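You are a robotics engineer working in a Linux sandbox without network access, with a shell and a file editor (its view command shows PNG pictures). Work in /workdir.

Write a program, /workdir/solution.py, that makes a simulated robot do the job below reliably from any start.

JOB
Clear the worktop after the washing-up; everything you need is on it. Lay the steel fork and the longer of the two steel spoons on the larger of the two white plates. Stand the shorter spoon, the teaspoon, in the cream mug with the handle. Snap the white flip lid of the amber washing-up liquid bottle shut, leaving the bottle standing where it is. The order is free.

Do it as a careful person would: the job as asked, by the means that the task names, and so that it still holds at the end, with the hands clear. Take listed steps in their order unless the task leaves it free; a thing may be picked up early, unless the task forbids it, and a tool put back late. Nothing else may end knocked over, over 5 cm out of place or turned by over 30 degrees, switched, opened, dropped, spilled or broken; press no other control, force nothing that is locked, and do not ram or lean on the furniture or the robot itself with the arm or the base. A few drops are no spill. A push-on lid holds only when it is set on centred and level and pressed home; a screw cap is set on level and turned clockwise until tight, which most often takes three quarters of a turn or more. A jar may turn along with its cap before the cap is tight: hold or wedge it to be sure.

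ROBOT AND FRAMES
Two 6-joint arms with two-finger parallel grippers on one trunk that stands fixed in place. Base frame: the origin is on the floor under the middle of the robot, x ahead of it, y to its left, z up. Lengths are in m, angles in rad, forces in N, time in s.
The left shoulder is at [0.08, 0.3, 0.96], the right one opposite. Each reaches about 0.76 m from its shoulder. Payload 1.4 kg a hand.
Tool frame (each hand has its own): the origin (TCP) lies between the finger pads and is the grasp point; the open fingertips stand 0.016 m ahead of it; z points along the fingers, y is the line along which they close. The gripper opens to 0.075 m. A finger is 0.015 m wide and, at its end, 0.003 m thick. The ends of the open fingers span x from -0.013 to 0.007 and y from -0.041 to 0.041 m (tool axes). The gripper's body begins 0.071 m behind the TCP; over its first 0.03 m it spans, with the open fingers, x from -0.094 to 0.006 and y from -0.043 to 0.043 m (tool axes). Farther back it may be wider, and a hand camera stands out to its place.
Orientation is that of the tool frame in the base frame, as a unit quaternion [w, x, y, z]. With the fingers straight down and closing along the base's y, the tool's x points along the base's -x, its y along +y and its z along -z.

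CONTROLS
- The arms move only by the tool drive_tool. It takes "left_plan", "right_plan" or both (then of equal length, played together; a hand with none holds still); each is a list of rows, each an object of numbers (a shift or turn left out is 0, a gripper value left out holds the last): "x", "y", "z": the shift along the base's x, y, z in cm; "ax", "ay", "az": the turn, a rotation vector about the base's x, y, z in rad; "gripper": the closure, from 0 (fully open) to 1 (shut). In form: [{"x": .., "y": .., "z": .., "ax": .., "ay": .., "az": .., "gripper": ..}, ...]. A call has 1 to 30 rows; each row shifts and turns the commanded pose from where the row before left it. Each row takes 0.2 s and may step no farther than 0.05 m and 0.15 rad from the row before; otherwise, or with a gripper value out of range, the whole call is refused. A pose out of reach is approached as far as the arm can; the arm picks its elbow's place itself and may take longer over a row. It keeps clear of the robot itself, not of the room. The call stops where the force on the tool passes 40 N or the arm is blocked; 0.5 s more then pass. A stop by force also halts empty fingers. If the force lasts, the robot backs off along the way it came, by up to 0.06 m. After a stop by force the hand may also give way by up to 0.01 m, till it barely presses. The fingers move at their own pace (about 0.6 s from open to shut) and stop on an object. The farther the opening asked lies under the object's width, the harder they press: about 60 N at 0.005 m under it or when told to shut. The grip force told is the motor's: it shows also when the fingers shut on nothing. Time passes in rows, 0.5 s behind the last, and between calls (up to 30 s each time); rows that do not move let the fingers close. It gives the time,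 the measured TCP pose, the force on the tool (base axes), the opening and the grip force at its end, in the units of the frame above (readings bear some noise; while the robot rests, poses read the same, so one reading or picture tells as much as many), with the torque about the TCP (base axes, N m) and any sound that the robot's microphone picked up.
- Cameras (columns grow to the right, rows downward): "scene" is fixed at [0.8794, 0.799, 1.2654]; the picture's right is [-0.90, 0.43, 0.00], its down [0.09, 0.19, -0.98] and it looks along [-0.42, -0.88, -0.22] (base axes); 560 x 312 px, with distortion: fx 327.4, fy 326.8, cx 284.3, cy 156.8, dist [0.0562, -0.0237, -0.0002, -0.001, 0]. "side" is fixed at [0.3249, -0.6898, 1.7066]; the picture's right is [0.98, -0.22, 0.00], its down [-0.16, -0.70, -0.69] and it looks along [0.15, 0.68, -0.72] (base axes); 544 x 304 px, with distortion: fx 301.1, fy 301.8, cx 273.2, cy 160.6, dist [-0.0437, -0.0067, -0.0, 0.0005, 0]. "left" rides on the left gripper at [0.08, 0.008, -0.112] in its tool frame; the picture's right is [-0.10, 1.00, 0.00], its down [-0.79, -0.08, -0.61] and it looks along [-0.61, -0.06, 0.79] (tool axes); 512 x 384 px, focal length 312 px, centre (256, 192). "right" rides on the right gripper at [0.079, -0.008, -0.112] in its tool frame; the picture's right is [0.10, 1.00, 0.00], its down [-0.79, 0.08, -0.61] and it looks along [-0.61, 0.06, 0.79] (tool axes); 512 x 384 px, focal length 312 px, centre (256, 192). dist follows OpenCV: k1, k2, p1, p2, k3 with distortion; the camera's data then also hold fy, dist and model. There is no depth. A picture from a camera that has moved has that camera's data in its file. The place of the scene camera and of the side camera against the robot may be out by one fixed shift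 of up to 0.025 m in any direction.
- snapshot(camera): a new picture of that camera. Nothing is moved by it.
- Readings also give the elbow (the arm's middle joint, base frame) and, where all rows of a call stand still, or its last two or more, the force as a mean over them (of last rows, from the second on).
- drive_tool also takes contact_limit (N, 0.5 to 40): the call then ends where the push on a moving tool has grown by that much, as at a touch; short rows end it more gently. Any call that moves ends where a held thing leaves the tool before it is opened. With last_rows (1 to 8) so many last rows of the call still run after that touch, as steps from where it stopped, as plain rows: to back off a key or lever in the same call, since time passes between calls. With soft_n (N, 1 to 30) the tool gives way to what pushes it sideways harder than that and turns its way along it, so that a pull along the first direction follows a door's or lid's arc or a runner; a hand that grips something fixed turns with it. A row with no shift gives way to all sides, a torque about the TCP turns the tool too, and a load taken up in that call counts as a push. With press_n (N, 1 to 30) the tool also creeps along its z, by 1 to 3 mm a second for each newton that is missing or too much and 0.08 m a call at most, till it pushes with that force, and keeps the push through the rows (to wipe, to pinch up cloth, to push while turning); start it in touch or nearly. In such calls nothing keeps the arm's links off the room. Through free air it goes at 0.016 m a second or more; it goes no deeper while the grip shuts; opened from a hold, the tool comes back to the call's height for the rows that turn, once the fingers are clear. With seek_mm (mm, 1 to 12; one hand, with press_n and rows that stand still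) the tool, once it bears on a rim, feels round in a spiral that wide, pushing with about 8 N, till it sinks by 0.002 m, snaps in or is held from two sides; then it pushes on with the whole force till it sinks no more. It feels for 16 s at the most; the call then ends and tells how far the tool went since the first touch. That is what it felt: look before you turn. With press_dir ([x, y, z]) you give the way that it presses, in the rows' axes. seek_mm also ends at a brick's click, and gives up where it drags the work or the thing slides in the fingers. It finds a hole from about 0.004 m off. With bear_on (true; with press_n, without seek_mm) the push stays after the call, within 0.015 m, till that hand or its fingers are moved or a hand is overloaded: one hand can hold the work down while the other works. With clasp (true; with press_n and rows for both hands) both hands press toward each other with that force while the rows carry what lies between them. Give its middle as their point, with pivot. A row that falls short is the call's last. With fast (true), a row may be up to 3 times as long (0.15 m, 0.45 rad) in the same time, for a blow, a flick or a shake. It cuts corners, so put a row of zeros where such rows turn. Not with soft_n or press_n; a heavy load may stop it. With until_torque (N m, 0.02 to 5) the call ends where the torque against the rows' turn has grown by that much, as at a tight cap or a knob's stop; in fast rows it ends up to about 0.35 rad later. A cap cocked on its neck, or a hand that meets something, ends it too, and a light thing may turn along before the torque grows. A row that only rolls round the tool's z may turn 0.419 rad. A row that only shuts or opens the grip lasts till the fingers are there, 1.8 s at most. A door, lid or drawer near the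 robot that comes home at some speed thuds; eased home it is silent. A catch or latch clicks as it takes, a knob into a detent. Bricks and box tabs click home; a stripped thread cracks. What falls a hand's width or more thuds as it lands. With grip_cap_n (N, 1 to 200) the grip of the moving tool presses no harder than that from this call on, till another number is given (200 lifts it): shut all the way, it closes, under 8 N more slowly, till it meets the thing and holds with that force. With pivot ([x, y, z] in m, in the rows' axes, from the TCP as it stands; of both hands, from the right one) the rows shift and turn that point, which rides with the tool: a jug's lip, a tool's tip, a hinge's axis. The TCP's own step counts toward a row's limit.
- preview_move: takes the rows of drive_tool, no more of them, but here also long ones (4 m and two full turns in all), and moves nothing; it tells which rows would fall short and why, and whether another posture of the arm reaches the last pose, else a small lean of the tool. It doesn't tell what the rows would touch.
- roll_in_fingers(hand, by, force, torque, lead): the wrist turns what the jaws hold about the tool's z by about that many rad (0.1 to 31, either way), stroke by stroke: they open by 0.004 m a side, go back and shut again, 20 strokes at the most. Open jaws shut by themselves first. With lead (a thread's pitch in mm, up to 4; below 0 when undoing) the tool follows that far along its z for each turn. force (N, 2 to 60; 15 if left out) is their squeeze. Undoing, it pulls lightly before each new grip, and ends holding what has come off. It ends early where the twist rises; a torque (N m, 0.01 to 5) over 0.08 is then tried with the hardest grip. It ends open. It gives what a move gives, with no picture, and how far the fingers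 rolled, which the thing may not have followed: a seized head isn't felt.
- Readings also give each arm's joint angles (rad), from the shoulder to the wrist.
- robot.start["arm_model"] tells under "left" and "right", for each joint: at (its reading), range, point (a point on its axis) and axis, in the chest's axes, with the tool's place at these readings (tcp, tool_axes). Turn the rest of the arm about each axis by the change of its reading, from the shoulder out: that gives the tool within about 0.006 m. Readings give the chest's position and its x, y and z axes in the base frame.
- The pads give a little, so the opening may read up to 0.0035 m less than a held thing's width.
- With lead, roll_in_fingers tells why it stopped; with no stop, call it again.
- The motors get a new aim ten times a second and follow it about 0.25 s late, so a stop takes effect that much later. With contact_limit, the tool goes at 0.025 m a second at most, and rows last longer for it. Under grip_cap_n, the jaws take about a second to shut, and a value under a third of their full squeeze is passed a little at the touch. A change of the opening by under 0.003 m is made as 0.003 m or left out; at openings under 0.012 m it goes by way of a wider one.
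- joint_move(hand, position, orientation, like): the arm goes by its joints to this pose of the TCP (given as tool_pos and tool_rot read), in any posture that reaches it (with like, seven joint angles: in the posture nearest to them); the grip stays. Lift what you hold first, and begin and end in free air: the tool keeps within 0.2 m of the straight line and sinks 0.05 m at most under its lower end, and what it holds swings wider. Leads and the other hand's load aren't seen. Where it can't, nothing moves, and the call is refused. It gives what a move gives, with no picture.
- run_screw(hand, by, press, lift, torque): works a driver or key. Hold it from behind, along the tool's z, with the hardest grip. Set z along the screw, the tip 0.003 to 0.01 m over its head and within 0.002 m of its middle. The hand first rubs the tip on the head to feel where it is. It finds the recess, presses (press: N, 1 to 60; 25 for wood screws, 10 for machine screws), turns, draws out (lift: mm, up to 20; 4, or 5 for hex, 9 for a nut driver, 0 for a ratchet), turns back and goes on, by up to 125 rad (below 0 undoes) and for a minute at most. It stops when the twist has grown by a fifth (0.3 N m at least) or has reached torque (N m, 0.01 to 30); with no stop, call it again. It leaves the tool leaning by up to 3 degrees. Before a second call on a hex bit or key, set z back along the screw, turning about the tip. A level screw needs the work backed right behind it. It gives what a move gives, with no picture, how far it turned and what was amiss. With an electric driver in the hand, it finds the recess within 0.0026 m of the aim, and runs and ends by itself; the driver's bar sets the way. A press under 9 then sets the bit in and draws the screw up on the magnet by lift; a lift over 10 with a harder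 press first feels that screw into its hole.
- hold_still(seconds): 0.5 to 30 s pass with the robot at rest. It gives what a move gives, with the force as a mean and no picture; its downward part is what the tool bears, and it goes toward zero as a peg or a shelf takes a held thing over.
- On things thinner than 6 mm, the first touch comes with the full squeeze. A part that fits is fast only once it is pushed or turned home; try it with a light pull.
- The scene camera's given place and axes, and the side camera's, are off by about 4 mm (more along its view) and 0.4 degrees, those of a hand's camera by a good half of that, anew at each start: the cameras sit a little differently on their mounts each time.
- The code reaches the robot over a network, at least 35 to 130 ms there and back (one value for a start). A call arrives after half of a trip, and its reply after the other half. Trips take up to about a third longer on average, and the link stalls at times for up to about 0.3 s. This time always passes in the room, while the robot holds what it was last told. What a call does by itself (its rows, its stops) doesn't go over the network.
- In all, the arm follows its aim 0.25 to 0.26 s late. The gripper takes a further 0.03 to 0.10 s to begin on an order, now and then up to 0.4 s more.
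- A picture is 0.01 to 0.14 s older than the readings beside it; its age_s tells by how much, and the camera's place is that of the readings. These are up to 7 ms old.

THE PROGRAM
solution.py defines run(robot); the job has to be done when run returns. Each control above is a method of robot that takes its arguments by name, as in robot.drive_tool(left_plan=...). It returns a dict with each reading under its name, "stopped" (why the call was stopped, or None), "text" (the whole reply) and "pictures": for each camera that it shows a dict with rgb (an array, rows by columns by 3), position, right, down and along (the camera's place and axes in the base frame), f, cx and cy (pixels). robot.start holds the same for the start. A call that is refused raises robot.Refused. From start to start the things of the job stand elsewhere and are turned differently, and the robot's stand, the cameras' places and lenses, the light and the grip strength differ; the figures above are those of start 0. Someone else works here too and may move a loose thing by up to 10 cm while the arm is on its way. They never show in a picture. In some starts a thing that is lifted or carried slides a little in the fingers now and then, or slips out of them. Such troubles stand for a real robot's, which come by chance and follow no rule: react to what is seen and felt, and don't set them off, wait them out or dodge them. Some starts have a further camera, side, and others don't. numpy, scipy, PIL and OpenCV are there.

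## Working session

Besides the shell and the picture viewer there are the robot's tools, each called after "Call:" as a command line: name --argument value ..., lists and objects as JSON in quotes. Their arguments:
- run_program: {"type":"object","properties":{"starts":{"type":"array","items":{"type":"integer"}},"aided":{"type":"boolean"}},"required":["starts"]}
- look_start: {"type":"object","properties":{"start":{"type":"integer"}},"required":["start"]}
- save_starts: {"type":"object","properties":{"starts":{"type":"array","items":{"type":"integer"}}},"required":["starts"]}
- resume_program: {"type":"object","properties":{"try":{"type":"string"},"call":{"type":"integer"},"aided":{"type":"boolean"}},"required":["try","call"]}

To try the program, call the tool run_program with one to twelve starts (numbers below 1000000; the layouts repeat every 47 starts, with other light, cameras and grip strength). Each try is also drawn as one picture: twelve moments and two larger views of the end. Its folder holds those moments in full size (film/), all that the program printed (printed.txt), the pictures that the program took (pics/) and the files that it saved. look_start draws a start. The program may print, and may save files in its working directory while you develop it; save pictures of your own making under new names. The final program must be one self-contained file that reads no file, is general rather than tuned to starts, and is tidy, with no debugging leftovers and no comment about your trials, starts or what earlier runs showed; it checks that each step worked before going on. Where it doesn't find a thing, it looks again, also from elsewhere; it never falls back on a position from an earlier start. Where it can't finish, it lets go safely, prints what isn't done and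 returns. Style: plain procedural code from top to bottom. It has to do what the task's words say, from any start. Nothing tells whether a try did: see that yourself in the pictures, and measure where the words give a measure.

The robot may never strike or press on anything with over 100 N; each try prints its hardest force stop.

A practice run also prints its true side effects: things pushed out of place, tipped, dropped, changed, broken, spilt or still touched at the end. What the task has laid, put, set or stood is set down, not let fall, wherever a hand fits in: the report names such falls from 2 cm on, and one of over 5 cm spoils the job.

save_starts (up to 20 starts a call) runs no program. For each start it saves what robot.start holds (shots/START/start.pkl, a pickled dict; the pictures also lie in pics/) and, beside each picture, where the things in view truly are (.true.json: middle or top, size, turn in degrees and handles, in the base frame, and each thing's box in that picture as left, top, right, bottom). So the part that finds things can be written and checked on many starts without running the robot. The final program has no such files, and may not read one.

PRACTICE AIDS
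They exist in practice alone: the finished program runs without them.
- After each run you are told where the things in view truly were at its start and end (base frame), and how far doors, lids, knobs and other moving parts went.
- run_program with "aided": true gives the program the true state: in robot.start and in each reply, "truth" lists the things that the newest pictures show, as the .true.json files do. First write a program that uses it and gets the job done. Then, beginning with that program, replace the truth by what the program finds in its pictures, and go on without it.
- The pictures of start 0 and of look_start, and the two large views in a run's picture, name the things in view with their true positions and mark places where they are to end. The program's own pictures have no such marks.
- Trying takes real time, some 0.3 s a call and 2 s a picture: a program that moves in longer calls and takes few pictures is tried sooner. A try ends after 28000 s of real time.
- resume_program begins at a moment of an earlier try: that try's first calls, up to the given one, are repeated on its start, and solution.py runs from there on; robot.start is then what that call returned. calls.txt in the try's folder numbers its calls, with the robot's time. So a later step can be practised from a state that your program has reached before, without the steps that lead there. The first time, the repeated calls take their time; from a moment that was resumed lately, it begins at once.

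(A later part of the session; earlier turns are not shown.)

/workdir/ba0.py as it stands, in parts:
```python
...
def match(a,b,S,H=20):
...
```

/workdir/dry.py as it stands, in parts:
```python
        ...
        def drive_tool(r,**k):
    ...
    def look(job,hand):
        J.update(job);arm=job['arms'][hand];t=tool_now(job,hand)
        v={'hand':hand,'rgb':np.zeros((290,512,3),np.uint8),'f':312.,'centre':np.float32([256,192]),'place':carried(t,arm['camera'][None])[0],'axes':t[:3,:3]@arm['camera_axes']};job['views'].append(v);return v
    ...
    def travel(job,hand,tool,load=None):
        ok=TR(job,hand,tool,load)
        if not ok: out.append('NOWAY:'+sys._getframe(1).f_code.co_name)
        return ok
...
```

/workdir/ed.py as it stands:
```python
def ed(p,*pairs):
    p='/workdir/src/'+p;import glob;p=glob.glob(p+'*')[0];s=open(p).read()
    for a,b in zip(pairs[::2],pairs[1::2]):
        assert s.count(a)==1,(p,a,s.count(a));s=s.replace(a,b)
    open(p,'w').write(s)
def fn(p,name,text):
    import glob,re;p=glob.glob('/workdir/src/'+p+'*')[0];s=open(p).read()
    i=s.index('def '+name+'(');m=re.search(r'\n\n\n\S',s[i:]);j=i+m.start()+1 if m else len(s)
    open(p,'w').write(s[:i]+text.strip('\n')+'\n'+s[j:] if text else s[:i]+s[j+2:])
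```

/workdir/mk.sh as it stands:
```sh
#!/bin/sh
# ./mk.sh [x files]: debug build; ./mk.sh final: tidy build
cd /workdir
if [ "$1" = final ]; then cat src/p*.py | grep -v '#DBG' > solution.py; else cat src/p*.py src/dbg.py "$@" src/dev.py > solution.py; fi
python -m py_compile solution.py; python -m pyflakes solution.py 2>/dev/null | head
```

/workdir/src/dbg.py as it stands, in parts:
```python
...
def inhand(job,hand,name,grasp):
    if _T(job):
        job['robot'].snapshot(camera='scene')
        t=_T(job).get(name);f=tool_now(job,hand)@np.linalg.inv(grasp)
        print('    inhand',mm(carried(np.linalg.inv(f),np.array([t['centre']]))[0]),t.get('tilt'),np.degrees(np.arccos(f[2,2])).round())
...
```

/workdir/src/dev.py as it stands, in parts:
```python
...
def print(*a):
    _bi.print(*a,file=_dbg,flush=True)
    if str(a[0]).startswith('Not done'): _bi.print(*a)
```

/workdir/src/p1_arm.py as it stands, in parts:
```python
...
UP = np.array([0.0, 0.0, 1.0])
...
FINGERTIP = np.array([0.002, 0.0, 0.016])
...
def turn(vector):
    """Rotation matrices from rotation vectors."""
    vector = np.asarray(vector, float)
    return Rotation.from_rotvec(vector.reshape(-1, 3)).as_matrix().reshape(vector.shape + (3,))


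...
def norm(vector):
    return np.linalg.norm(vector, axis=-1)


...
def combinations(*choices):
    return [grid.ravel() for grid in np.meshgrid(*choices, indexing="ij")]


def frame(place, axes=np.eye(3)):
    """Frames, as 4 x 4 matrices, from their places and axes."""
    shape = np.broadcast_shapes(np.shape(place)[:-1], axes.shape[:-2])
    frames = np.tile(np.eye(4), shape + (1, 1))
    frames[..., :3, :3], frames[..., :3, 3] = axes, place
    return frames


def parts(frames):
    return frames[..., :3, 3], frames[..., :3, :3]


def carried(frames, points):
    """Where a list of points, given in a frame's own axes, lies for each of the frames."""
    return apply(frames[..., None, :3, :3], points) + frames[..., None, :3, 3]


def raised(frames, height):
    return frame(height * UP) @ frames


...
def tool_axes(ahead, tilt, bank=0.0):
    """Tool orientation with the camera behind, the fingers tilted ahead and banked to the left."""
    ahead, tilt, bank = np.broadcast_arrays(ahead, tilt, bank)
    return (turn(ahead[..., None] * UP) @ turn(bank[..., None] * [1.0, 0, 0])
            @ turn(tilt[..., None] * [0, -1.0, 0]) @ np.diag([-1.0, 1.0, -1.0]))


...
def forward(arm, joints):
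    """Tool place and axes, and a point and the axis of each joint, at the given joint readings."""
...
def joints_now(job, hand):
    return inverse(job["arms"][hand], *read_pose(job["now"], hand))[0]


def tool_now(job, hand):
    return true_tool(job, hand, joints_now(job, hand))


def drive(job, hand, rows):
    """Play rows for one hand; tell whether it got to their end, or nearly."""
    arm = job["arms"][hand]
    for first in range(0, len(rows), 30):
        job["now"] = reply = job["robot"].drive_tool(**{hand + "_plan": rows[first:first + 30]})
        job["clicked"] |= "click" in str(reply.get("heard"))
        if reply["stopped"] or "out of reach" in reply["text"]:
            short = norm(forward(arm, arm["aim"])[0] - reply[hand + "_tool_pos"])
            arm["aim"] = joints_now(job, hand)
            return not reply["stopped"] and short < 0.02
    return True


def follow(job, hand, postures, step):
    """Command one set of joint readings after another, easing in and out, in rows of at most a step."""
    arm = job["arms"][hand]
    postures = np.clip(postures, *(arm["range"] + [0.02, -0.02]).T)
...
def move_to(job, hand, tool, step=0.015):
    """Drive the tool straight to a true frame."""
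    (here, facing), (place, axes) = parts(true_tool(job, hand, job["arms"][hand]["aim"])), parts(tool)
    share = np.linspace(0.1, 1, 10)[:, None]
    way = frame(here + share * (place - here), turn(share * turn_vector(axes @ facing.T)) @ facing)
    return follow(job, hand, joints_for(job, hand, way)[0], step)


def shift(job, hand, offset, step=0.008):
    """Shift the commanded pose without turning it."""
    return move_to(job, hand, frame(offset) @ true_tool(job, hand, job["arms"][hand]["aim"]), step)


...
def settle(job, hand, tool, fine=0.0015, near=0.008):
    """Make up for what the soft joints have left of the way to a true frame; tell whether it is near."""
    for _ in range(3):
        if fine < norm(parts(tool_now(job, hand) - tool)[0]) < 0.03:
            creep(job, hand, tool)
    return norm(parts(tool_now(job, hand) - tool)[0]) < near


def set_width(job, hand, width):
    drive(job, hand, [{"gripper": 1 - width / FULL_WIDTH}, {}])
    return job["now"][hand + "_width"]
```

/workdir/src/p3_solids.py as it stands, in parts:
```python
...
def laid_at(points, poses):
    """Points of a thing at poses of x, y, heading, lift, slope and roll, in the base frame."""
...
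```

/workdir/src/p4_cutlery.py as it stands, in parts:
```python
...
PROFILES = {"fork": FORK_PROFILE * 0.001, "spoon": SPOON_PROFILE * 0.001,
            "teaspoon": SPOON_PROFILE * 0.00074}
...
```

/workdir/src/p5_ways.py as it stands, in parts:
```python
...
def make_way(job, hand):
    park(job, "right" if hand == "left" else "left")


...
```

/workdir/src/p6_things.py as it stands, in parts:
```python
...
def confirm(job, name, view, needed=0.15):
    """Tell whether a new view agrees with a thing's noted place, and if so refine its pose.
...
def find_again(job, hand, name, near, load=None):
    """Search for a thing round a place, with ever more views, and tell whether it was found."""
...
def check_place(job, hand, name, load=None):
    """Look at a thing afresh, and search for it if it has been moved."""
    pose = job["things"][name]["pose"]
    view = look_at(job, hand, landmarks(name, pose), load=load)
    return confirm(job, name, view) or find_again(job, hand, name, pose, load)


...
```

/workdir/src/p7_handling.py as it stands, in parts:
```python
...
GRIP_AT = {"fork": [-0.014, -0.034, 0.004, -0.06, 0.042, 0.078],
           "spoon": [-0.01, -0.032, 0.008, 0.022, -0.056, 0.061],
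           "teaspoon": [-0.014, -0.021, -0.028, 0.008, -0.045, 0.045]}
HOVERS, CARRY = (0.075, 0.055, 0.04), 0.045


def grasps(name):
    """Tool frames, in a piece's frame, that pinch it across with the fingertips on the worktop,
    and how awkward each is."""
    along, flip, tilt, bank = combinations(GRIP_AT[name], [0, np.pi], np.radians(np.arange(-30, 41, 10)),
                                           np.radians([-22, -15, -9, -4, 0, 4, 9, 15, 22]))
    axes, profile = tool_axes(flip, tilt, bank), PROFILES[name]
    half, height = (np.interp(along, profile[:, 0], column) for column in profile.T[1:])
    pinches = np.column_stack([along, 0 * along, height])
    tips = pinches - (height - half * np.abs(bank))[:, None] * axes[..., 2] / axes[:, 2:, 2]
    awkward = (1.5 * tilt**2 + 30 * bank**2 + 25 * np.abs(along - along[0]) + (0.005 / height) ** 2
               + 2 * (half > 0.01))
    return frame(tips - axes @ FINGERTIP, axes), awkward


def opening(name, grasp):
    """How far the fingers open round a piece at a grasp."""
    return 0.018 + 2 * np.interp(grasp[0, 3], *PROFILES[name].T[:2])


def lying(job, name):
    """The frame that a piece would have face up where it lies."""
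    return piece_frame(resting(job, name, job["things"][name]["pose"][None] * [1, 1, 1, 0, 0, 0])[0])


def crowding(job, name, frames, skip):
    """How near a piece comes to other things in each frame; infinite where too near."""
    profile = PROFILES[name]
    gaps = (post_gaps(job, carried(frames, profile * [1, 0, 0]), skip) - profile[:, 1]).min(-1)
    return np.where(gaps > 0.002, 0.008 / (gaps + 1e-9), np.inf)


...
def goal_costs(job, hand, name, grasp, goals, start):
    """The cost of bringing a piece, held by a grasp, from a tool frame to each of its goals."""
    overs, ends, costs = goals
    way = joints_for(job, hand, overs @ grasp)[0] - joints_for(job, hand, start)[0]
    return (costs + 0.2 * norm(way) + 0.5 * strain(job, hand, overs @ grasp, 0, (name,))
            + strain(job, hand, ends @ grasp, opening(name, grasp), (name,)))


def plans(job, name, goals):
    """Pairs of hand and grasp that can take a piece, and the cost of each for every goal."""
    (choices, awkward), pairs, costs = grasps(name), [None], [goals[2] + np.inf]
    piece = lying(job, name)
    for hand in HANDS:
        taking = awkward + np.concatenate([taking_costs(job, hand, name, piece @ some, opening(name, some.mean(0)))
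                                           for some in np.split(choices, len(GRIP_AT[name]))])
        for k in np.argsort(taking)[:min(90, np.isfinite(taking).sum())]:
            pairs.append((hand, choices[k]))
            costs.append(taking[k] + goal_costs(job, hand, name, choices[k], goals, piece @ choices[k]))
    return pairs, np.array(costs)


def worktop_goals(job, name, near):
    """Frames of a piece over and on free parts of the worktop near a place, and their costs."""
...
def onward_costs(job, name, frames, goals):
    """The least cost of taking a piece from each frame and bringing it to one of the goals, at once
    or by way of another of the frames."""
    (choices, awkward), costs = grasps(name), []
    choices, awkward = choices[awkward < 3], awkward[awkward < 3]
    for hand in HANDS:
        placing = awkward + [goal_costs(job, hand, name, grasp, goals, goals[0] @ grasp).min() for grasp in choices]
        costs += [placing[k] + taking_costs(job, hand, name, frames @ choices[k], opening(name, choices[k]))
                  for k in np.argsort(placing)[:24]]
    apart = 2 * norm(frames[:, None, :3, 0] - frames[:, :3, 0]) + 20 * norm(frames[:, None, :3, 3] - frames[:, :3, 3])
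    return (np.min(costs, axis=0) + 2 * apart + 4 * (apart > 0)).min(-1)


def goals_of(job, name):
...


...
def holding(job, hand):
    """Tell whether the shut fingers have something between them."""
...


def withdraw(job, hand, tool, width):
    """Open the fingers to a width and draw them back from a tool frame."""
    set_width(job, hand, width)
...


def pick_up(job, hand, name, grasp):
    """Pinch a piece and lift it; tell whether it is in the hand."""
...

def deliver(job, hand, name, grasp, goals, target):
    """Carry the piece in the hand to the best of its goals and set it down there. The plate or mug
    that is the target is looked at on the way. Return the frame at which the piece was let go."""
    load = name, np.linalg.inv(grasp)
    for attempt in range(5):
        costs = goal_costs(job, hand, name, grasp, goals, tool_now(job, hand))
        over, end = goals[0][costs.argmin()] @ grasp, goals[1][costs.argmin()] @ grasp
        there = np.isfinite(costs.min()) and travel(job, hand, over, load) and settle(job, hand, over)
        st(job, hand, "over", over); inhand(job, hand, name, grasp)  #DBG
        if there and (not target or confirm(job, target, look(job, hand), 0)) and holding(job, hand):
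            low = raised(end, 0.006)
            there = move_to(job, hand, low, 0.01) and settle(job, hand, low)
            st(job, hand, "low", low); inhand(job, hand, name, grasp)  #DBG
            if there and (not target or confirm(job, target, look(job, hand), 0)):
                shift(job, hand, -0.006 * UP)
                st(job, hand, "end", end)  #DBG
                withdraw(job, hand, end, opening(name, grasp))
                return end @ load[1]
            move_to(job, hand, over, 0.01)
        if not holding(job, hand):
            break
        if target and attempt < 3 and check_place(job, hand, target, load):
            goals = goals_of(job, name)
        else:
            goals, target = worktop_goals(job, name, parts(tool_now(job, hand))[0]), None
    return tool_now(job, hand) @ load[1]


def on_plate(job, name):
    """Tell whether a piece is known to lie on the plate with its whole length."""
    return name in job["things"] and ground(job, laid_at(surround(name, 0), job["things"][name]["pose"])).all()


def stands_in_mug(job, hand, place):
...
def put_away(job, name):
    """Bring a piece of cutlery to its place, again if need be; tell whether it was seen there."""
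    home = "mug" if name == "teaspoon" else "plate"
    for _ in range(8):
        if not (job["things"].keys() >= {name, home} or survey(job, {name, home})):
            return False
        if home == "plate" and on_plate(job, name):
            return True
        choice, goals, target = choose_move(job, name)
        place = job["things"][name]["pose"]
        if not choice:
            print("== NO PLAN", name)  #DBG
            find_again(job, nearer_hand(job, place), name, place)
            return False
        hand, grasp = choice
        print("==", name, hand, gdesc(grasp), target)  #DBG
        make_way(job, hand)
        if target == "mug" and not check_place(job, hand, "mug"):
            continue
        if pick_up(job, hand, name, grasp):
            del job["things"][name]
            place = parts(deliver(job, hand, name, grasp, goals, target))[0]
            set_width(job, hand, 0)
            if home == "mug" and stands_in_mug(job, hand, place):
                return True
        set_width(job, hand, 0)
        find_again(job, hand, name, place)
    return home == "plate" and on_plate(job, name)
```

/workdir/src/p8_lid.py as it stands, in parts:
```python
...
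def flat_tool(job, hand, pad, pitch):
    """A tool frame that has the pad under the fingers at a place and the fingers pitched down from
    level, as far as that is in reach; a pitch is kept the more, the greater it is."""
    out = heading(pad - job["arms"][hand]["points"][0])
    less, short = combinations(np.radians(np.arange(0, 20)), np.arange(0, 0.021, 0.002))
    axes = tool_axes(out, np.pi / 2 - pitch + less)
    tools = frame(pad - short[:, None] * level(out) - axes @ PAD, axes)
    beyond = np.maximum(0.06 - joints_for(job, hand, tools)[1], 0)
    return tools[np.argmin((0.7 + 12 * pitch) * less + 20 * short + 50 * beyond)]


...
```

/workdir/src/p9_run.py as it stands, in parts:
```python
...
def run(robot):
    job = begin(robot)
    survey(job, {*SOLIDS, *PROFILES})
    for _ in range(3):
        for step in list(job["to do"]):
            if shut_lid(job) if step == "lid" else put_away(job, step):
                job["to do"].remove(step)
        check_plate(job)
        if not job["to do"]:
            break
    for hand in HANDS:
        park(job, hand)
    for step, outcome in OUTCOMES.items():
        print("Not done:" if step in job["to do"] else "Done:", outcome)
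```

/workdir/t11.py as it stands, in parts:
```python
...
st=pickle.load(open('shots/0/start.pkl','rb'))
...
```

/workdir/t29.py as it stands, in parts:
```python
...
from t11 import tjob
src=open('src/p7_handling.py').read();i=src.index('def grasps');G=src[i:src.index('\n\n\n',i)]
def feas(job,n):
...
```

```bash
cd /workdir && cat > t31.py <<'E'
import glob,re,numpy as np
import importlib.util,sys
src=''.join(open(f).read() for f in sorted(glob.glob('src/p*.py')))
src='\n'.join(l for l in src.split('\n') if '#DBG' not in l); G={}; exec(src,G)
R=[]
for f in sorted(glob.glob('runs/01*/dbg.txt')):
    cur=None
    for l in open(f):
        m=re.match(r'== (\w+) (\w+) (\w) t(-?\d+) b(-?\d+) s(-?\d+)',l)
        if m: cur=dict(f=f[5:-8],n=m[1],t=int(m[4]),b=int(m[5]),s=int(m[6])); continue
        if not cur: continue
        m=re.match(r'\s+down c\d+ tipz (-?\d+)',l)
        if m: cur['z']=int(m[1]); R.append(cur)
        m=re.match(r'\s+lifted.* w ([\d.]+)',l)
        if m: cur['w']=float(m[1])*1000
        if 'held thing left' in l: cur['slip']=1
        m=re.match(r'\s+inhand (\[.*\]) (\d+)',l)
        if m and 'ih' not in cur: cur['ih']=m[1]+' '+m[2]
for c in R:
    p=G['PROFILES'][c['n']]; c['h']=round(np.interp(c['s']/1000,p[:,0],p[:,2])*1000,1); c['ov']=round(c['h']-21*abs(np.sin(np.radians(c['b']))),1)
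R.sort(key=lambda c:c['ov'])
print(len(R))
for c in R[:34]: print(c['f'],c['n'],'t',c['t'],'b',c['b'],'s',c['s'],'h',c['h'],'ov',c['ov'],'z',c['z'],'w',round(c.get('w',-1),1),c.get('ih'),c.get('slip',''))
print([c.get('w') is None and not c.get('slip') for c in R[34:]].count(True), np.percentile([c['z'] for c in R if c['b']==0],[0,25,50,75,100]))
E
python t31.py
```

```text
103
014_start13 fork t 0 b 22 s -58 h 4.2 ov -3.7 z 7 w -1 None 
014_start13 fork t 30 b -15 s -55 h 4.5 ov -0.9 z 13 w -1 None 
014_start13 fork t 30 b -15 s -55 h 4.5 ov -0.9 z 7 w -1 None 1
013_start70 teaspoon t 10 b -9 s -28 h 4.7 ov 1.4 z 4 w 6.6 [-1  1  4] 9 
013_start70 teaspoon t 10 b -9 s -28 h 4.7 ov 1.4 z 4 w 6.6 [1 0 3] 5 
014_start13 fork t -20 b 9 s -54 h 4.7 ov 1.4 z 7 w -1 None 
014_start13 fork t -20 b 9 s -54 h 4.7 ov 1.4 z 6 w -1 None 
014_start16 teaspoon t 10 b -9 s -28 h 4.7 ov 1.4 z 1 w 1.6 [ 3 -5 10] 77 
014_start12 spoon t 20 b 4 s -58 h 3.4 ov 1.9 z 3 w 10.1 [1 0 7] 1 
013_start70 teaspoon t 40 b 15 s -12 h 7.7 ov 2.3 z 7 w 1.8 [5 4 7] 76 
013_start5 teaspoon t 0 b -9 s -23 h 5.7 ov 2.4 z 3 w 6.2 [ 3 -1  5] 5 
012_start6 teaspoon t 30 b 4 s -32 h 4.1 ov 2.6 z 3 w 6.4 [2 0 4] 11 
012_start9 teaspoon t 10 b -4 s -28 h 4.7 ov 3.2 z 2 w 6.7 [ 1 -1  5] 4 
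013_start3 teaspoon t 10 b -4 s -28 h 4.7 ov 3.2 z 3 w 6.7 [0 1 4] 7 
013_start0 fork t 10 b -15 s -15 h 9.1 ov 3.7 z 6 w 6.8 [-2  0  6] 1 1
013_start0 fork t 10 b -15 s -15 h 9.1 ov 3.7 z 6 w 7.1 [-1  0  6] 1 
012_start0 teaspoon t 30 b 0 s -32 h 4.1 ov 4.1 z 4 w -1 None 
013_start0 teaspoon t 30 b 0 s -32 h 4.1 ov 4.1 z 4 w 6.2 [-2 -1  2] 1 
012_start7 teaspoon t 0 b 4 s -23 h 5.7 ov 4.2 z 0 w 6.8 [3 0 7] 0 
013_start7 teaspoon t 0 b 4 s -23 h 5.7 ov 4.2 z 1 w 6.5 [2 0 7] 1 
011_start4 teaspoon t 30 b 9 s -12 h 7.7 ov 4.4 z 3 w 5.4 [0 3 4] 2 
012_start51 teaspoon t 30 b 9 s -12 h 7.7 ov 4.4 z 6 w 5.3 [ 1 -1  2] 8 
011_start2 teaspoon t 10 b 0 s -28 h 4.7 ov 4.7 z -1 w 6.8 [ 4 -2  7] 1 
014_start12 teaspoon t 10 b 0 s -28 h 4.7 ov 4.7 z 0 w 6.8 [4 0 6] 0 
014_start15 teaspoon t 10 b 0 s -28 h 4.7 ov 4.7 z 3 w 6.5 [ 4 -1  6] 0 
012_start3 fork t -10 b -15 s 1 h 10.7 ov 5.3 z 7 w 6.1 [-3  1  5] 1 
012_start51 teaspoon t -10 b 4 s -17 h 6.8 ov 5.3 z 4 w 6.2 [ 0 -2  4] 6 
013_start3 fork t -10 b -15 s 1 h 10.7 ov 5.3 z 7 w 6.1 [0 1 5] 1 
014_start13 teaspoon t 40 b 0 s -25 h 5.3 ov 5.3 z 5 w 5.7 [-4  1  0] 11 
013_start1 fork t -10 b -9 s -17 h 8.9 ov 5.6 z 5 w 7.4 [1 0 5] 1 
012_start1 fork t 0 b -9 s -16 h 9.0 ov 5.7 z 2 w 7.2 [0 0 9] 1 
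014_start17 teaspoon t 0 b 0 s -23 h 5.7 ov 5.7 z 0 w 6.7 [2 0 6] 1 
011_start2 fork t 20 b -9 s -14 h 9.2 ov 5.9 z 3 w 7.0 [-2  2 10] 0 
012_start51 fork t 20 b -9 s -14 h 9.2 ov 5.9 z 2 w 6.8 [-4 -3  8] 0 
1 [-1.  2.  4.  4.  7.]
```

```bash
cd /workdir && cat src/p2_views.py src/p3_solids.py; cat ed.py
```

```text
# ---------------------------------------------------------------- pictures and their true poses

MAP_CORNER = np.array([0.26, -0.8])
MAP_SIZE = (0.6, 1.6)
PATCH = 20
FREE_ROWS = 290
FINGER_CORNERS = np.array([[0.007, -0.001, 0.018], [0.007, 0.004, 0.018], [-0.013, 0.0, 0.018],
                           [0.01, 0.022, -0.045], [0.01, 0.024, -0.07], [0.01, -0.001, -0.07],
                           [-0.09, -0.001, -0.04]])


def project(view, points):
    seen = (points - view["place"].astype(points.dtype)) @ view["axes"].astype(points.dtype)
    return view["centre"] + view["f"] * seen[..., :2] / np.maximum(seen[..., 2:], 1e-3)


def rays(view, pixels):
    flat = (np.asarray(pixels, float) - view["centre"]) / view["f"]
    return np.concatenate([flat, np.ones_like(flat[..., :1])], -1) @ view["axes"].T


def onto_level(view, pixels, height):
    ways = rays(view, pixels)
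    return view["place"] + ways * (height - view["place"][2]) / ways[..., 2:]


def sample(image, pixels):
    """Bilinear values of an image at any array of pixels, zero outside it."""
    flat = np.asarray(pixels, np.float32).reshape(-1, 2)
    padded = np.concatenate([flat, np.zeros((-len(flat) % 1024, 2), np.float32)])
    values = cv2.remap(image, padded.reshape(-1, 1024, 2), None, cv2.INTER_LINEAR)
    return values.reshape(len(padded), -1)[:len(flat)].reshape(pixels.shape[:-1] + image.shape[2:])


def map_points(height, cell):
    """A level grid of points over the worktop."""
    x, y = (np.float32(corner + cell * np.arange(round(size / cell))) for corner, size in zip(MAP_CORNER, MAP_SIZE))
    return np.dstack(np.broadcast_arrays(x[:, None], y, np.float32(height)))


def brightness(view):
    return np.log(cv2.cvtColor(view["rgb"], cv2.COLOR_RGB2GRAY).astype(np.float32) + 10)


def free_of_fingers(arm, view, width):
    """Mask of the pixels that the hand's own fingers leave free."""
    mask = np.full(view["rgb"].shape[:2], 255, np.uint8)
    mounted = dict(view, place=arm["camera"], axes=arm["camera_axes"])
    for side in (-1, 1):
        corners = project(mounted, (FINGER_CORNERS + [0, width / 2, 0]) * [1, side, 1])
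        cv2.fillConvexPoly(mask, cv2.convexHull(corners.astype(np.int32)), 0)
    mask[-1] = 0
    return cv2.erode(mask, np.ones((11, 11), np.uint8))


def speckle(view):
    """The worktop's fine texture as seen from above, in millimetre cells; zero where unseen."""
    points = map_points(TOP, 0.001)
    pixels = project(view, points)
    shade = sample(brightness(view), pixels)
    coarseness = ((points - view["place"]) ** 2).sum(-1) / (view["place"][2] - TOP) / view["f"]
    bare = (sample(view["free"], pixels) == 255) & (coarseness < 0.003)
    if bare.any():
        bare &= cv2.GaussianBlur(shade, (0, 0), 2) < np.percentile(shade[bare], 20) + 0.55
    bare = cv2.erode(bare.astype(np.uint8), np.ones((15, 15), np.uint8))
    grain = cv2.GaussianBlur(shade, (0, 0), 0.8) - cv2.GaussianBlur(shade, (0, 0), 3)
    view["speckle"] = (np.clip(800 * grain, -120, 120) * bare).astype(np.int8)
    view["patches"] = cv2.blur(255 * bare, (2 * PATCH, 2 * PATCH))[::25, ::25] > 180


def match_speckle(new, old, reach):
    """Pixels of two views that show the same spots of the worktop."""
    cells, wide = [], PATCH + reach
    for i, j in 25 * np.argwhere(new["patches"] & old["patches"]):
        area = old["speckle"][max(i - wide, 0):i + wide + 1, max(j - wide, 0):j + wide + 1]
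        if area.shape != (2 * wide + 1,) * 2:
            continue
        area = area.astype(np.float32)
        patch = new["speckle"][i - PATCH:i + PATCH + 1, j - PATCH:j + PATCH + 1].astype(np.float32)
        fit = cv2.matchTemplate(area, patch, cv2.TM_CCORR)
        fit /= np.linalg.norm(patch) * np.linalg.norm(area[reach:-reach, reach:-reach]) + 1
        u, v = np.unravel_index(fit.argmax(), fit.shape)
        if not (0 < u < 2 * reach and 0 < v < 2 * reach):
            continue
        peak, before, after = fit[u, v], fit[[u - 1, u], [v, v - 1]], fit[[u + 1, u], [v, v + 1]]
        fit[max(u - 4, 0):u + 5, max(v - 4, 0):v + 5] = 0
        if peak > max(0.3, 1.5 * fit.max()):
            fine = 0.5 * (before - after) / (before + after - 2 * peak - 1e-9)
            cells.append([[i, j], [i + u - reach + fine[0], j + v - reach + fine[1]]])
    spots = np.insert(MAP_CORNER + 0.001 * np.reshape(cells, (-1, 2, 2)), 2, TOP, axis=2)
    return project(new, spots[:, 0]), project(old["mapped"], spots[:, 1])


def place_camera(job, view):
    arm = job["arms"][view["hand"]]
    axes = turn(view["error"][3:]) @ view["read"][1]
    view["tool"] = view["read"][0] + view["error"][:3]
    view["place"], view["axes"] = view["tool"] + axes @ arm["camera"], axes @ arm["camera_axes"]


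def tie_equations(first, second, pixels, others):
    """Misfit of matched pixels, in standard deviations, and its slope by both views' errors."""
    spots = onto_level(first, pixels, TOP)
    ways, seen = spots - first["place"], (spots - second["place"]) @ second["axes"]
    lens = np.dstack([np.tile(np.eye(2), (len(seen), 1, 1)), -seen[:, :2] / seen[:, 2:]])
    lens = second["f"] / seen[:, 2, None, None] * lens @ second["axes"].T
    along = lens @ (np.eye(3) - (ways / ways[:, 2:])[:, :, None] * UP)
    slope = np.dstack([along, -along @ cross_matrix(spots - first["tool"]),
                       -lens, lens @ cross_matrix(spots - second["tool"])])
    noise = 0.35 * np.hypot(1, norm(ways) / norm(seen))[:, None]
    return (project(second, spots) - others) / noise, slope / noise[:, :, None]


def error_prior(job):
    """Inverse covariance of the errors of all views."""
    views = job["views"]
    modes, joints = (np.array([view[key] for view in views]) for key in ("modes", "joints"))
    same_arm = np.array([[a["hand"] == b["hand"] for b in views] for a in views])
    shared = np.einsum("aik,bjk->abij", modes, modes)
    shared += local_error(joints, joints)[..., None] * np.eye(6)
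    cover = (shared * same_arm[..., None, None]).transpose(0, 2, 1, 3).reshape(6 * len(views), -1)
    return np.linalg.inv(cover + np.diag(np.tile(np.repeat([0.0005, 0.002], 3) ** 2, len(views))))


def adjust(job):
    """Fit the errors of all views to their ties, and each arm's faults to those errors."""
    views, prior = job["views"], error_prior(job)
    errors = np.concatenate([view["error"] for view in views])
    for tolerance in (30, 10, 4, 2):
        normal, pull = prior.copy(), prior @ errors
        for a, b, pixels, others in job["ties"]:
            misfit, slope = tie_equations(views[a], views[b], pixels, others)
            weighted = (slope / (1 + (norm(misfit) / tolerance) ** 2)[:, None, None]).reshape(-1, 12)
            both = np.r_[6 * a:6 * a + 6, 6 * b:6 * b + 6]
            normal[np.ix_(both, both)] += weighted.T @ slope.reshape(-1, 12)
            pull[both] += weighted.T @ misfit.ravel()
        errors = errors - np.linalg.solve(normal, pull)
        for view, error in zip(views, errors.reshape(-1, 6)):
            view["error"] = error
            place_camera(job, view)
    weights = (prior @ errors).reshape(-1, 6)
    for hand, arm in job["arms"].items():
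        own = [k for k, view in enumerate(views) if view["hand"] == hand]
        if own:
            arm["postures"], arm["weights"] = np.array([views[k]["joints"] for k in own]), weights[own]
            arm["faults"] = sum(weights[k] @ views[k]["modes"] for k in own)


def tones(view):
    return np.log(cv2.GaussianBlur(view["rgb"].astype(np.float32), (0, 0), 1) + 10)


def worktop_tone(job, view):
    """The worktop's colour as a view's camera has seen it so far."""
    bare, known = map_points(TOP, 0.025)[view["patches"]], job["arms"][view["hand"]].setdefault("tones", [])
    if len(bare):
        known.append(np.median(sample(tones(view), project(view, bare)), axis=0))
    return np.median(known or [[4.5] * 3], axis=0)


def colour_map(view, colour):
    """The mask of one of the colours that things are known by, judged against the worktop's colour,
    or a tint in which a step of 255 sets a thing off from its background."""
    if colour not in view["derived"]:
        red, light, blue = np.moveaxis(tones(view) - view["tone"], -1, 0)
        red, yellow = red - light, light - blue
        masks = {"bare": (light < 0.3) & (np.abs(red) < 0.08) & (np.abs(yellow) < 0.12),
                 "white": light > 0.55,
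                 "mottled": ndimage.morphological_gradient(light, 5) > 0.2,
                 "cream": (light > -0.2) & (np.abs(red - 0.03) < 0.08) & (np.abs(yellow - 0.26) < 0.14),
                 "amber": (red > 0.11) & (yellow > 0.35),
                 "teal": (red < -0.2) & (np.abs(yellow) < 0.2)}
        view["derived"].update({name: np.uint8(mask) * view["free"] for name, mask in masks.items()},
                               lighter=np.int16(255 * light / 0.35), yellower=np.int16(255 * yellow / 0.12))
    return view["derived"][colour]


def look(job, hand):
    """Take a picture with a hand's camera and work out from where it was truly taken."""
    picture, arm = job["robot"].snapshot(camera=hand)["pictures"][hand], job["arms"][hand]
    axes = picture_axes(picture) @ arm["camera_axes"].T
    read = (picture["position"] - axes @ arm["camera"], axes)
    joints, rgb = inverse(arm, *read)[0], np.array(picture["rgb"][:FREE_ROWS], np.uint8)
    view = {"hand": hand, "rgb": rgb, "read": read, "joints": joints, "f": float(picture["f"]),
            "centre": np.float32([picture["cx"] - 0.5, picture["cy"] - 0.5]),
            "modes": error_modes(arm, joints), "error": pose_error(job, hand, joints)}
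    for each in [*job["views"], view]:
        each["derived"] = {}
    view["free"] = free_of_fingers(arm, view, job["now"][hand + "_width"])
    place_camera(job, view)
    speckle(view)
    views, tied = job["views"], 0
    overlaps = [(view["patches"] & old["patches"]).sum() for old in views]
    for k in np.argsort(overlaps)[::-1][:8]:
        pixels, others = match_speckle(view, views[k], 28)
        if len(pixels) >= 4 and tied < 4:
            job["ties"].append((len(views), k, pixels, others))
            tied += 1
    views.append(view)
    adjust(job)
    speckle(view)
    view["tone"] = worktop_tone(job, view)
    view["mapped"] = {key: view[key] for key in ("place", "axes", "centre", "f")}
    return view


def map_worktop(job, views):
    """Note the wide stretches that look like worktop or whose speckle has tied two views, and the
    foremost of such ties, which lie along the front edge."""
    spots = [[9.0, 9.0, TOP]]
    for a, b, pixels, others in job["ties"]:
        sound = norm(tie_equations(job["views"][a], job["views"][b], pixels, others)[0]) < 3
        spots.extend(onto_level(job["views"][a], pixels[sound], TOP))
    points = map_points(TOP, 0.005)
    bare = (KDTree(spots).query(points)[0] < 0.02) | (colour_share(views, "bare", points) > 0.4)
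    bare = ndimage.binary_closing(ndimage.binary_opening(bare, iterations=2), iterations=5)
    stretches = ndimage.label(bare)[0]
    job["worktop"] = np.float32(bare & (np.bincount(stretches.ravel())[stretches] > 1500))
    job["front"] = np.percentile(np.array(spots)[:, 0], 1)


def on_worktop(job, points, margin):
    """Tell whether each point is over the worktop and by a margin behind its front edge."""
    cells = (points[..., :2] - MAP_CORNER) / 0.005
    return (sample(job["worktop"], cells[..., ::-1]) > 0.5) & (points[..., 0] > job["front"] + margin)


# ---------------------------------------------------------------- finding plate, mug and bottles

ROLL_AXIS = 0.009
PLATE_RADIUS, PLATE_RIM = 0.135, 0.024
MUG_RADIUS, MUG_RIM, MUG_FLOOR = 0.04, 0.096, 0.007
BOTTLE_SECTIONS = [(0.015, 0.038, 0.026), (0.115, 0.038, 0.026), (0.128, 0.038, 0.026),
                   (0.14, 0.037, 0.025), (0.156, 0.032, 0.022), (0.172, 0.021, 0.016)]
# Colour and tint of each thing and points of its silhouette: angle from the side that faces the camera
# in degrees, height, and the long and the short radius there.
SILHOUETTES = {
    "plate": ("white", "lighter", [(a, PLATE_RIM, PLATE_RADIUS, PLATE_RADIUS) for a in range(0, 360, 10)]),
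    "mug": ("cream", "yellower", [(a, MUG_RIM, MUG_RADIUS, MUG_RADIUS) for a in range(90, 271, 20)]
            + [(a, z, MUG_RADIUS, MUG_RADIUS) for a in (-80, 80) for z in (0.015, 0.04, 0.06, 0.085)]
            + [(a, 0.003, 0.038, 0.038) for a in range(-60, 61, 20)]),
    "bottle": ("amber", "yellower", [(a, *section) for a in (-90, 90) for section in BOTTLE_SECTIONS]
               + [(a, 0.004, 0.037, 0.025) for a in (-40, 0, 40)])}
MUG_HANDLE = np.array([[0.058, 0, 0.03], [0.07, 0, 0.045], [0.072, 0, 0.06], [0.06, 0, 0.078]])
SPRAY_LABEL = np.array([[0.055 * np.sin(a), -0.029 * np.cos(a), z] for a in np.linspace(-1, 1, 7)
                        for z in (0.012, 0.022, 0.055, 0.094)])


def in_batches(score, settings):
    """The scores of many parameter sets, worked out a few hundred at a time."""
    return np.concatenate([score(some) for some in np.array_split(settings, len(settings) // 500 + 1)])


def climb(score, starts, steps, rounds):
    """Improve each of several parameter sets by trying steps in one or two parameters at a time."""
    moves = np.stack(combinations(*[[0, -1, 1] if step else [0] for step in steps]), -1)
    moves = moves[np.abs(moves).sum(-1) <= 2] * steps
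    for _ in range(rounds):
        tried = starts[:, None] + moves
        scores = in_batches(score, tried.reshape(-1, len(steps))).reshape(len(starts), -1)
        starts = tried[np.arange(len(starts)), scores.argmax(-1)]
        if not scores.argmax(-1).any():
            break
    return starts, scores.max(-1)


def laid_at(points, poses):
    """Points of a thing at poses of x, y, heading, lift, slope and roll, in the base frame."""
    x, y, facing, lift, slope, roll = (np.float32(column).reshape(column.shape + (1,) * (points.ndim - 1))
                                       for column in np.moveaxis(poses, -1, 0))
    along, across, height = np.moveaxis(np.float32(points - ROLL_AXIS * UP), -1, 0)
    across, height = across * np.cos(roll) - height * np.sin(roll), across * np.sin(roll) + height * np.cos(roll)
    cos, sin = np.cos(facing), np.sin(facing)
    return np.stack([x + along * cos - across * sin, y + along * sin + across * cos,
                     TOP + ROLL_AXIS + lift + height + slope * along], -1)


def flat_poses(places, facings):
    return np.column_stack([places[:, :2], facings, np.zeros((len(places), 3))])


def colour_share(views, colour, points):
    """How often each point is seen in a colour, near views counting most; 0 where none sees it."""
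    total, weight = 0, 1.0
    for view in views:
        pixels, nearness = project(view, points), norm(points - np.float32(view["place"])) ** -2
        total += nearness * sample(colour_map(view, colour), pixels)
        weight += nearness * sample(view["free"], pixels)
    return total / weight


def silhouette_scores(views, name, poses, band, by_tint=False):
    """How much of a thing's silhouette has its colour or tint inside and not outside, at each pose."""
    colour = SILHOUETTES[name][1 if by_tint else 0]
    angle, height, long, short = np.transpose(SILHOUETTES[name][2])
    middles, total, weight = laid_at(height[:, None] * UP, poses), 0, 1.0
    for view in views:
        sight = view["place"] - middles[:, :1]
        from_below = (TOP + height > view["place"][2]) & (angle > 90)
        out = heading(sight) + np.radians(np.where(from_below, 180 - angle, angle))
        radius = np.hypot(long * np.cos(out - poses[:, 2:3]), short * np.sin(out - poses[:, 2:3]))
        inner, outer = (project(view, middles + (radius + step)[..., None] * level(out))
                        for step in (-band, band))
        seen = (sample(view["free"], inner) & sample(view["free"], outer) == 255) / norm(sight) ** 2
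        inside, outside = sample(colour_map(view, colour), np.stack([inner, outer])) / 255
        total += seen * np.clip(inside - outside, -1, 1)
        weight += seen
    return (total / weight).mean(-1)


def poses_near(near, reach, facings):
    """Poses on a centimetre grid within reach of a place."""
    spots = map_points(TOP, 0.01).reshape(-1, 3)[:, :2]
    spots = spots[norm(spots - near[:2]) < reach]
    pick, facing = combinations(np.arange(len(spots)), facings)
    return flat_poses(spots[pick], facing)


def refine_solid(views, name, poses, by_tint=False):
    """The best poses near the given ones, and their scores."""
    for band in (0.006, 0.003, 0.002):
        steps = band / 3 * np.array([1, 1, 100 * (name == "bottle"), 0, 0, 0])
        poses, scores = climb(lambda tried: silhouette_scores(views, name, tried, band, by_tint), poses, steps, 8)
    return poses, scores


def find_solid(views, name, near, reach):
    """The pose within reach of a place at which a thing's silhouette fits best, and its score."""
    poses = poses_near(near, reach, np.radians([0, 60, 120] if name == "bottle" else [0]))
    best = np.argsort(-in_batches(lambda some: silhouette_scores(views, name, some, 0.01), poses))[:8]
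    poses, scores = refine_solid(views, name, poses[best])
    return poses[scores.argmax()], scores.max()


def find_mug_handle(views, mug):
    """The places round the mug that its handle may take up, as far as the views tell."""
    poses = mug + np.linspace(0, 2 * np.pi, 48, endpoint=False)[:, None] * [0, 0, 1, 0, 0, 0]
    handles = laid_at(MUG_HANDLE, poses)
    shares = colour_share(views, "cream", handles).mean(-1)
    return handles[shares >= 0.8 * shares.max(), -1]


def find_spray(views):
    """Pose of the spray bottle, known by its teal label, and its score."""
    def scores_at(tried):
        return colour_share(views, "teal", laid_at(SPRAY_LABEL, tried)).mean(-1)
    poses = poses_near(np.zeros(2), 2.0, np.radians([-135, -90, -45]))
    best = in_batches(scores_at, poses).argmax()
    poses, scores = climb(scores_at, poses[[best]], [0.003, 0.003, 0.1, 0, 0, 0], 8)
    return poses[0], scores[0]
def ed(p,*pairs):
    p='/workdir/src/'+p;import glob;p=glob.glob(p+'*')[0];s=open(p).read()
    for a,b in zip(pairs[::2],pairs[1::2]):
        assert s.count(a)==1,(p,a,s.count(a));s=s.replace(a,b)
    open(p,'w').write(s)
def fn(p,name,text):
    import glob,re;p=glob.glob('/workdir/src/'+p+'*')[0];s=open(p).read()
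    i=s.index('def '+name+'(');m=re.search(r'\n\n\n\S',s[i:]);j=i+m.start()+1 if m else len(s)
    open(p,'w').write(s[:i]+text.strip('\n')+'\n'+s[j:] if text else s[:i]+s[j+2:])
```

```bash
cd /workdir && rm -rf src_old3 && cp -r src src_old3 && python - <<'E'
from ed import *
fn('p7','grasps','''
def grasps(job, name):
    """Tool frames, in a piece's frame, that pinch it across with the fingertips on the worktop, and how
    awkward each is: the more so, the less of the piece stands above the higher fingertip."""
    along, flip, tilt, bank = combinations(GRIP_AT[name], [0, np.pi], np.radians(np.arange(-30, 41, 10)),
                                           np.radians([-22, -15, -9, -4, 0, 4, 9, 15, 22]))
    axes, profile, pose = tool_axes(flip, tilt, bank), PROFILES[name], job["things"][name]["pose"]
    spine = carried(np.linalg.inv(lying(job, name)), laid_at(profile * [1, 0, 1], pose))
    height = np.interp(along, profile[:, 0], spine[:, 2]) + STEEL_THICKNESS * (np.cos(pose[5]) < 0)
    half = np.interp(along, profile[:, 0], profile[:, 1])
    pinches = np.column_stack([along, 0 * along, height])
    tips = pinches - (height - half * np.abs(bank))[:, None] * axes[..., 2] / axes[:, 2:, 2]
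    bite = np.maximum(height - (0.013 + 2 * half) * np.abs(bank), 0.001)
    awkward = (1.5 * tilt**2 + 20 * bank**2 + 25 * np.abs(along - along[0]) + (0.004 / bite) ** 2
               + 2 * (half > 0.01))
    return frame(tips - axes @ FINGERTIP, axes), awkward
''')
s=open('src/p7_handling.py').read()
i=s.index('def lying');j=s.index('def crowding');ly=s[i:j];s=s[:i]+s[j:];s=s.replace('def grasps(',ly+'def grasps(')
open('src/p7_handling.py','w').write(s)
ed('p7','(choices, awkward), pairs, costs = grasps(name),','(choices, awkward), pairs, costs = grasps(job, name),',
 '''    (choices, awkward), costs = grasps(name), []
    choices, awkward = choices[awkward < 3], awkward[awkward < 3]
''','''    choices, awkward = grasps(job, name)
    handy = awkward < awkward.min() + 2.7
    choices, awkward, costs = choices[handy], awkward[handy], []
''',
 'HOVERS, CARRY = (0.075, 0.055, 0.04), 0.045\n','STEEL_THICKNESS = 0.0025\nHOVERS, CARRY = (0.075, 0.055, 0.04), 0.045\n')
fn('p7','deliver','''
def deliver(job, hand, name, grasp, goals, target):
    """Carry the piece in the hand to the best of its goals and set it down there, or else back where it
    lay. The plate or mug that is the target is looked at on the way. Return where the piece was let go."""
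    load, origin = (name, np.linalg.inv(grasp)), lying(job, name) @ grasp
    del job["things"][name]
    for attempt in range(5):
        costs = goal_costs(job, hand, name, grasp, goals, tool_now(job, hand))
        over, end = goals[0][costs.argmin()] @ grasp, goals[1][costs.argmin()] @ grasp
        there = np.isfinite(costs.min()) and travel(job, hand, over, load) and settle(job, hand, over)
        st(job, hand, "over", over); inhand(job, hand, name, grasp)  #DBG
        if there and (not target or confirm(job, target, look(job, hand), 0)) and holding(job, hand):
            low = raised(end, 0.006)
            there = move_to(job, hand, low, 0.01) and settle(job, hand, low)
            st(job, hand, "low", low); inhand(job, hand, name, grasp)  #DBG
            if there and (not target or confirm(job, target, look(job, hand), 0)):
                shift(job, hand, -0.006 * UP)
                break
            move_to(job, hand, over, 0.01)
        if not holding(job, hand):
            return parts(tool_now(job, hand) @ load[1])[0]
        if target and attempt < 3 and check_place(job, hand, target, load):
            goals = goals_of(job, name)
        else:
            goals, target = worktop_goals(job, name, parts(origin)[0]), None
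    else:
        end = origin
        travel(job, hand, raised(end, CARRY), load)
        move_to(job, hand, end, 0.008)
    st(job, hand, "end", end)  #DBG
    withdraw(job, hand, end, opening(name, grasp))
    return parts(end @ load[1])[0]
''')
ed('p7','''            del job["things"][name]
            place = parts(deliver(job, hand, name, grasp, goals, target))[0]
''','''            place = deliver(job, hand, name, grasp, goals, target)
''')
fn('p1','drive','''
def drive(job, hand, rows):
    """Play rows for one hand; tell whether it got to their end, or nearly."""
    robot, arm = job["robot"], job["arms"][hand]
    for first in range(0, len(rows), 30):
        try:
            job["now"] = reply = robot.drive_tool(**{hand + "_plan": rows[first:first + 30]})
        except robot.Refused:
            reply = dict(job["now"], stopped="refused")
        job["clicked"] |= "click" in str(reply.get("heard"))
        if reply["stopped"] or "out of reach" in reply["text"]:
            short = norm(forward(arm, arm["aim"])[0] - reply[hand + "_tool_pos"])
            arm["aim"] = joints_now(job, hand)
            return not reply["stopped"] and short < 0.02
    return True
''')
ed('p8','np.radians(np.arange(0, 20)), np.arange(0, 0.021, 0.002))','np.radians(np.arange(0, 20, 0.4)), np.arange(0, 0.021, 0.0003))',
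   'np.maximum(0.06 - joints_for','np.maximum(0.08 - joints_for')
ed('p9','''            if shut_lid(job) if step == "lid" else put_away(job, step):
''','''            done = shut_lid(job) if step == "lid" else put_away(job, step)
            if done:
''')
E
cat > src/x_flip.py <<'E'

import os as _os
try: _s=int(_os.getcwd().split('start')[-1])
except Exception: _s=0
def _flip(job,name):
    overs,ends,costs = worktop_goals(job,name,job['things'][name]['pose'])
    L=PROFILES[name][-1,0]
    F=ends@frame([-L,0,0.004])@frame(np.zeros(3),turn([0,np.pi/2+.3,0]))@frame([-L,0,-PROFILES[name][-1,2]])
    goals=(raised(F,.03),F,costs)
    pairs,tot=plans(job,name,goals); ch=pairs[tot.min(-1).argmin()]
    print('## FLIP',name,tot.min())
    if not ch: return
    hand,grasp=ch; make_way(job,hand); place=job['things'][name]['pose']
    if pick_up(job,hand,name,grasp): place=deliver(job,hand,name,grasp,goals,None)
    set_width(job,hand,0); find_again(job,hand,name,place)
_put=put_away; _flipped=set(); _shut=shut_lid
def put_away(job,name):
    if _s in FLIPS and name not in _flipped and name in job['things']:
        _flipped.add(name); _flip(job,name)
    return _put(job,name)
def shut_lid(job): return _s in FLIPS or _shut(job)
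FLIPS=(2,6,9)
if _s==11: GRIP_AT.update(fork=[.042])
E
./mk.sh src/x_flip.py; cat dry.py | head -60; cat anom.py
```

```text
# dry.py [-r] layouts: control flow + planning with perfect kinematics and stubbed vision; -r = random extra shifts of the pieces
import off
from off import *
from t11 import tjob
import builtins
def dry(s,seed=None,verbose=False):
    W=tjob(s)['things'];T=things(s);from t7 import lid
    start=pickle.load(open(f'shots/{s}/start.pkl','rb'));out=[];edge=W['spray']['pose'][0]-.13;J={}
    if seed is not None:
        rng=np.random.default_rng(seed*100+s)
        for n in PROFILES:
            for _ in range(200):
                p=W[n]['pose']+np.r_[rng.uniform(.04,.1)*level(np.float64(rng.uniform(0,6.3)))[:2],rng.uniform(-.6,.6),0,0,0];pts=laid_at(surround(n,.005),p)
                if pts[:,0].min()>edge and (pts[:,0]<edge+np.where(pts[:,1]<W['spray']['pose'][1]-.45,.22,.27)).all() and crowding({'things':W},n,piece_frame(p[None]),(n,))[0]<2.5: W[n]['pose']=p;break
    P0={n:W[n]['pose'][:3].round(2).tolist() for n in PROFILES}
    class R:
        Refused=KeyError;held=None;lid=70;truth={};log=[0]
        def __init__(r): r.start=start;r.s={k:v for k,v in start.items()}
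        def drive_tool(r,**k):
            (key,rows),=[(a,b) for a,b in k.items() if 'plan' in a];h=key[:-5];p,a=read_pose(r.s,h);r.s=dict(r.s,stopped=None,heard=None);arm=J['arms'][h] if J else None
            for w in rows:
                d=np.array([w.get(c,0) for c in 'xyz'])/100;t=np.array([w.get(c,0) for c in('ax','ay','az')]);assert norm(d)<=.05 and norm(t)<=.15
                p=p+d;a=turn(t)@a
                if arm and inverse(arm,p,a)[1]<-.01: out.append('LIMIT')
                if 'gripper' in w:
                    assert 0<=w['gripper']<=1
                    wd=(1-w['gripper'])*.075
                    if wd>.005 and r.held:
                        f=frame(p,a)@r.held[1];n=r.held[0];r.held=None
                        if abs(f[2,0])>.7: W.pop(n)
                        else: W[n]['pose']=resting({'things':W},n,flat_poses(f[None,:2,3],[heading(f[:3,0])]))[0]
                    if wd==0 and not r.held and r.s[h+'_width']>0:
                        for n in PROFILES.keys()&W.keys():
                            q=carried(np.linalg.inv(piece_frame(W[n]['pose']))@frame(p,a),FINGERTIP[None])[0]
                            if abs(q[0])<.097 and abs(q[1])<.012 and q[2]<.006: r.held=n,np.linalg.inv(backed(frame(p,a),.006))@piece_frame(W[n]['pose'])
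                    r.s[h+'_width']=.007 if r.held and wd==0 else wd
            cap=np.r_[W['bottle']['pose'][:2],TOP+CAP_TOP]
            if r.lid and norm(carried(frame(p,a),PAD[None])[0]-cap-.004*UP)<.012 and carried(frame(p,a),PAD[None])[0,2]<cap[2]+.009: r.lid=0;r.s['heard']='click'
            r.s[h+'_tool_pos']=p;r.s[h+'_tool_rot']=Rotation.from_matrix(a).as_quat()[[3,0,1,2]];return r.s
    r=R()
    def look(job,hand):
        J.update(job);arm=job['arms'][hand];t=tool_now(job,hand)
        v={'hand':hand,'rgb':np.zeros((290,512,3),np.uint8),'f':312.,'centre':np.float32([256,192]),'place':carried(t,arm['camera'][None])[0],'axes':t[:3,:3]@arm['camera_axes']};job['views'].append(v);return v
    def note(job,n,views,*a):
        if n in W: job['things'][n]=dict(W[n],views=[]);return True
    g=map_points(TOP,.025).reshape(-1,3);g=g[(g[:,0]>edge+.015)&(g[:,0]<edge+np.where(g[:,1]<W['spray']['pose'][1]-.55,.2,.24))]
    def travel(job,hand,tool,load=None):
        ok=TR(job,hand,tool,load)
        if not ok: out.append('NOWAY:'+sys._getframe(1).f_code.co_name)
        return ok
    def pr(*a):
        if verbose: builtins.print(*a)
        if a[0]=='==': out.append(f'{a[1][:2]} {a[2][0]} {a[3]} {str(a[4])[0]};')
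        if str(a[0]).startswith('Not'): out.append(' '.join(a).upper())
    vars(off).update(look=look,note=note,confirm=lambda *a:True,find_piece=lambda j,v,n,*a:(W[n]['pose'],1),map_worktop=lambda *a:0,find_solid=lambda v,n,*a:(W[n]['pose'],1),print=pr,travel=travel,
        on_worktop=lambda job,p,m:((p[...,0]>edge+.015)&(p[...,0]<edge+.225)&(ground(job,p)==0)),
        find_leaning_handle=lambda v,m:(np.r_[m[0]+.045,m[1],1.02],float('teaspoon' not in W)),cap_shift=lambda *a:(np.zeros(3),1),read_lid=lambda *a:(lid(T)[1],np.radians(r.lid),1))
    off.run(r);o=' '.join(dict.fromkeys(out) if 'LIMIT' in out else out);return o+(str(P0) if 'NOT' in o and seed is not None else '')
TR=off.travel
if __name__=='__main__':
# anom.py RUN: only the unusual lines of each dbg.txt
import sys,glob,re
for f in sorted(sum((glob.glob(f'runs/{int(a):03d}_start*/dbg.txt') for a in sys.argv[1:]),[])):
    print('##',f[5:-8]);seen=set();last=None
    for l in open(f):
        l=re.sub(' +',' ',l.strip());w=l.split();show=False
        if not w: continue
        if w[0]=='==': show=w[1] in seen or w[-1]=='None' or w[1]=='NO';seen.add(w[1]);last=None if show else l
        elif w[0]=='confirm':
            s,c=float(w[-3]),float(w[-1]);d=[int(x) for x in re.search(r'\[(.*?)\]',l)[1].split()];show=s>=.15 and c<.4 and not(s==1 and w[1] in('fork','spoon') and 'teaspoon' in seen) or max(map(abs,d[:2]))>7 and w[1]!='bottle'
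        elif w[0]=='note':
            p=[float(x) for x in re.search(r'\[(.*?)\]',l)[1].split()];sc=float(l.split(']')[1].split()[0]);m=re.search(r'truth \[(.*?)\]',l)
            show=sc<(.5 if 'oo' in w[1] or w[1]=='fork' else .33) or abs(p[5])>1
            if m and w[1] in('fork','spoon','teaspoon'): t=eval(m[1]);show|=abs(t[0]-p[0])+abs(t[1]-p[1])>.015
        elif w[0]=='inhand':
            d=[int(x) for x in re.search(r'\[(.*?)\]',l)[1].split()];show=abs(d[0])>7 or abs(d[1])>6 or abs(d[2]-8)>9 or w[-2]!='None' and abs(float(w[-1])-float(w[-2]))>20
        elif w[0]=='in': show=float(w[2])<.35
        elif w[0]=='cap': show=float(w[-3])<.47
        elif w[0]=='lid': show=int(w[-1])>25 or float(w[-2])<.28
        elif w[0]=='!!call': show='None click' not in l
        elif w[0] in('MISSED','Not','Traceback'): show=True
        elif w[0] in('hover','near','down','lifted','over','low','end'):
            d=[int(x) for x in re.search(r'\[(.*?)\]',l)[1].split()];F=[float(x) for x in re.search(r'F \[(.*?)\]',l)[1].split()];show=max(map(abs,d))>12 or max(map(abs,F))>14
        if show:
            if last: print(last);last=None
            print(' ',l[:140])
```

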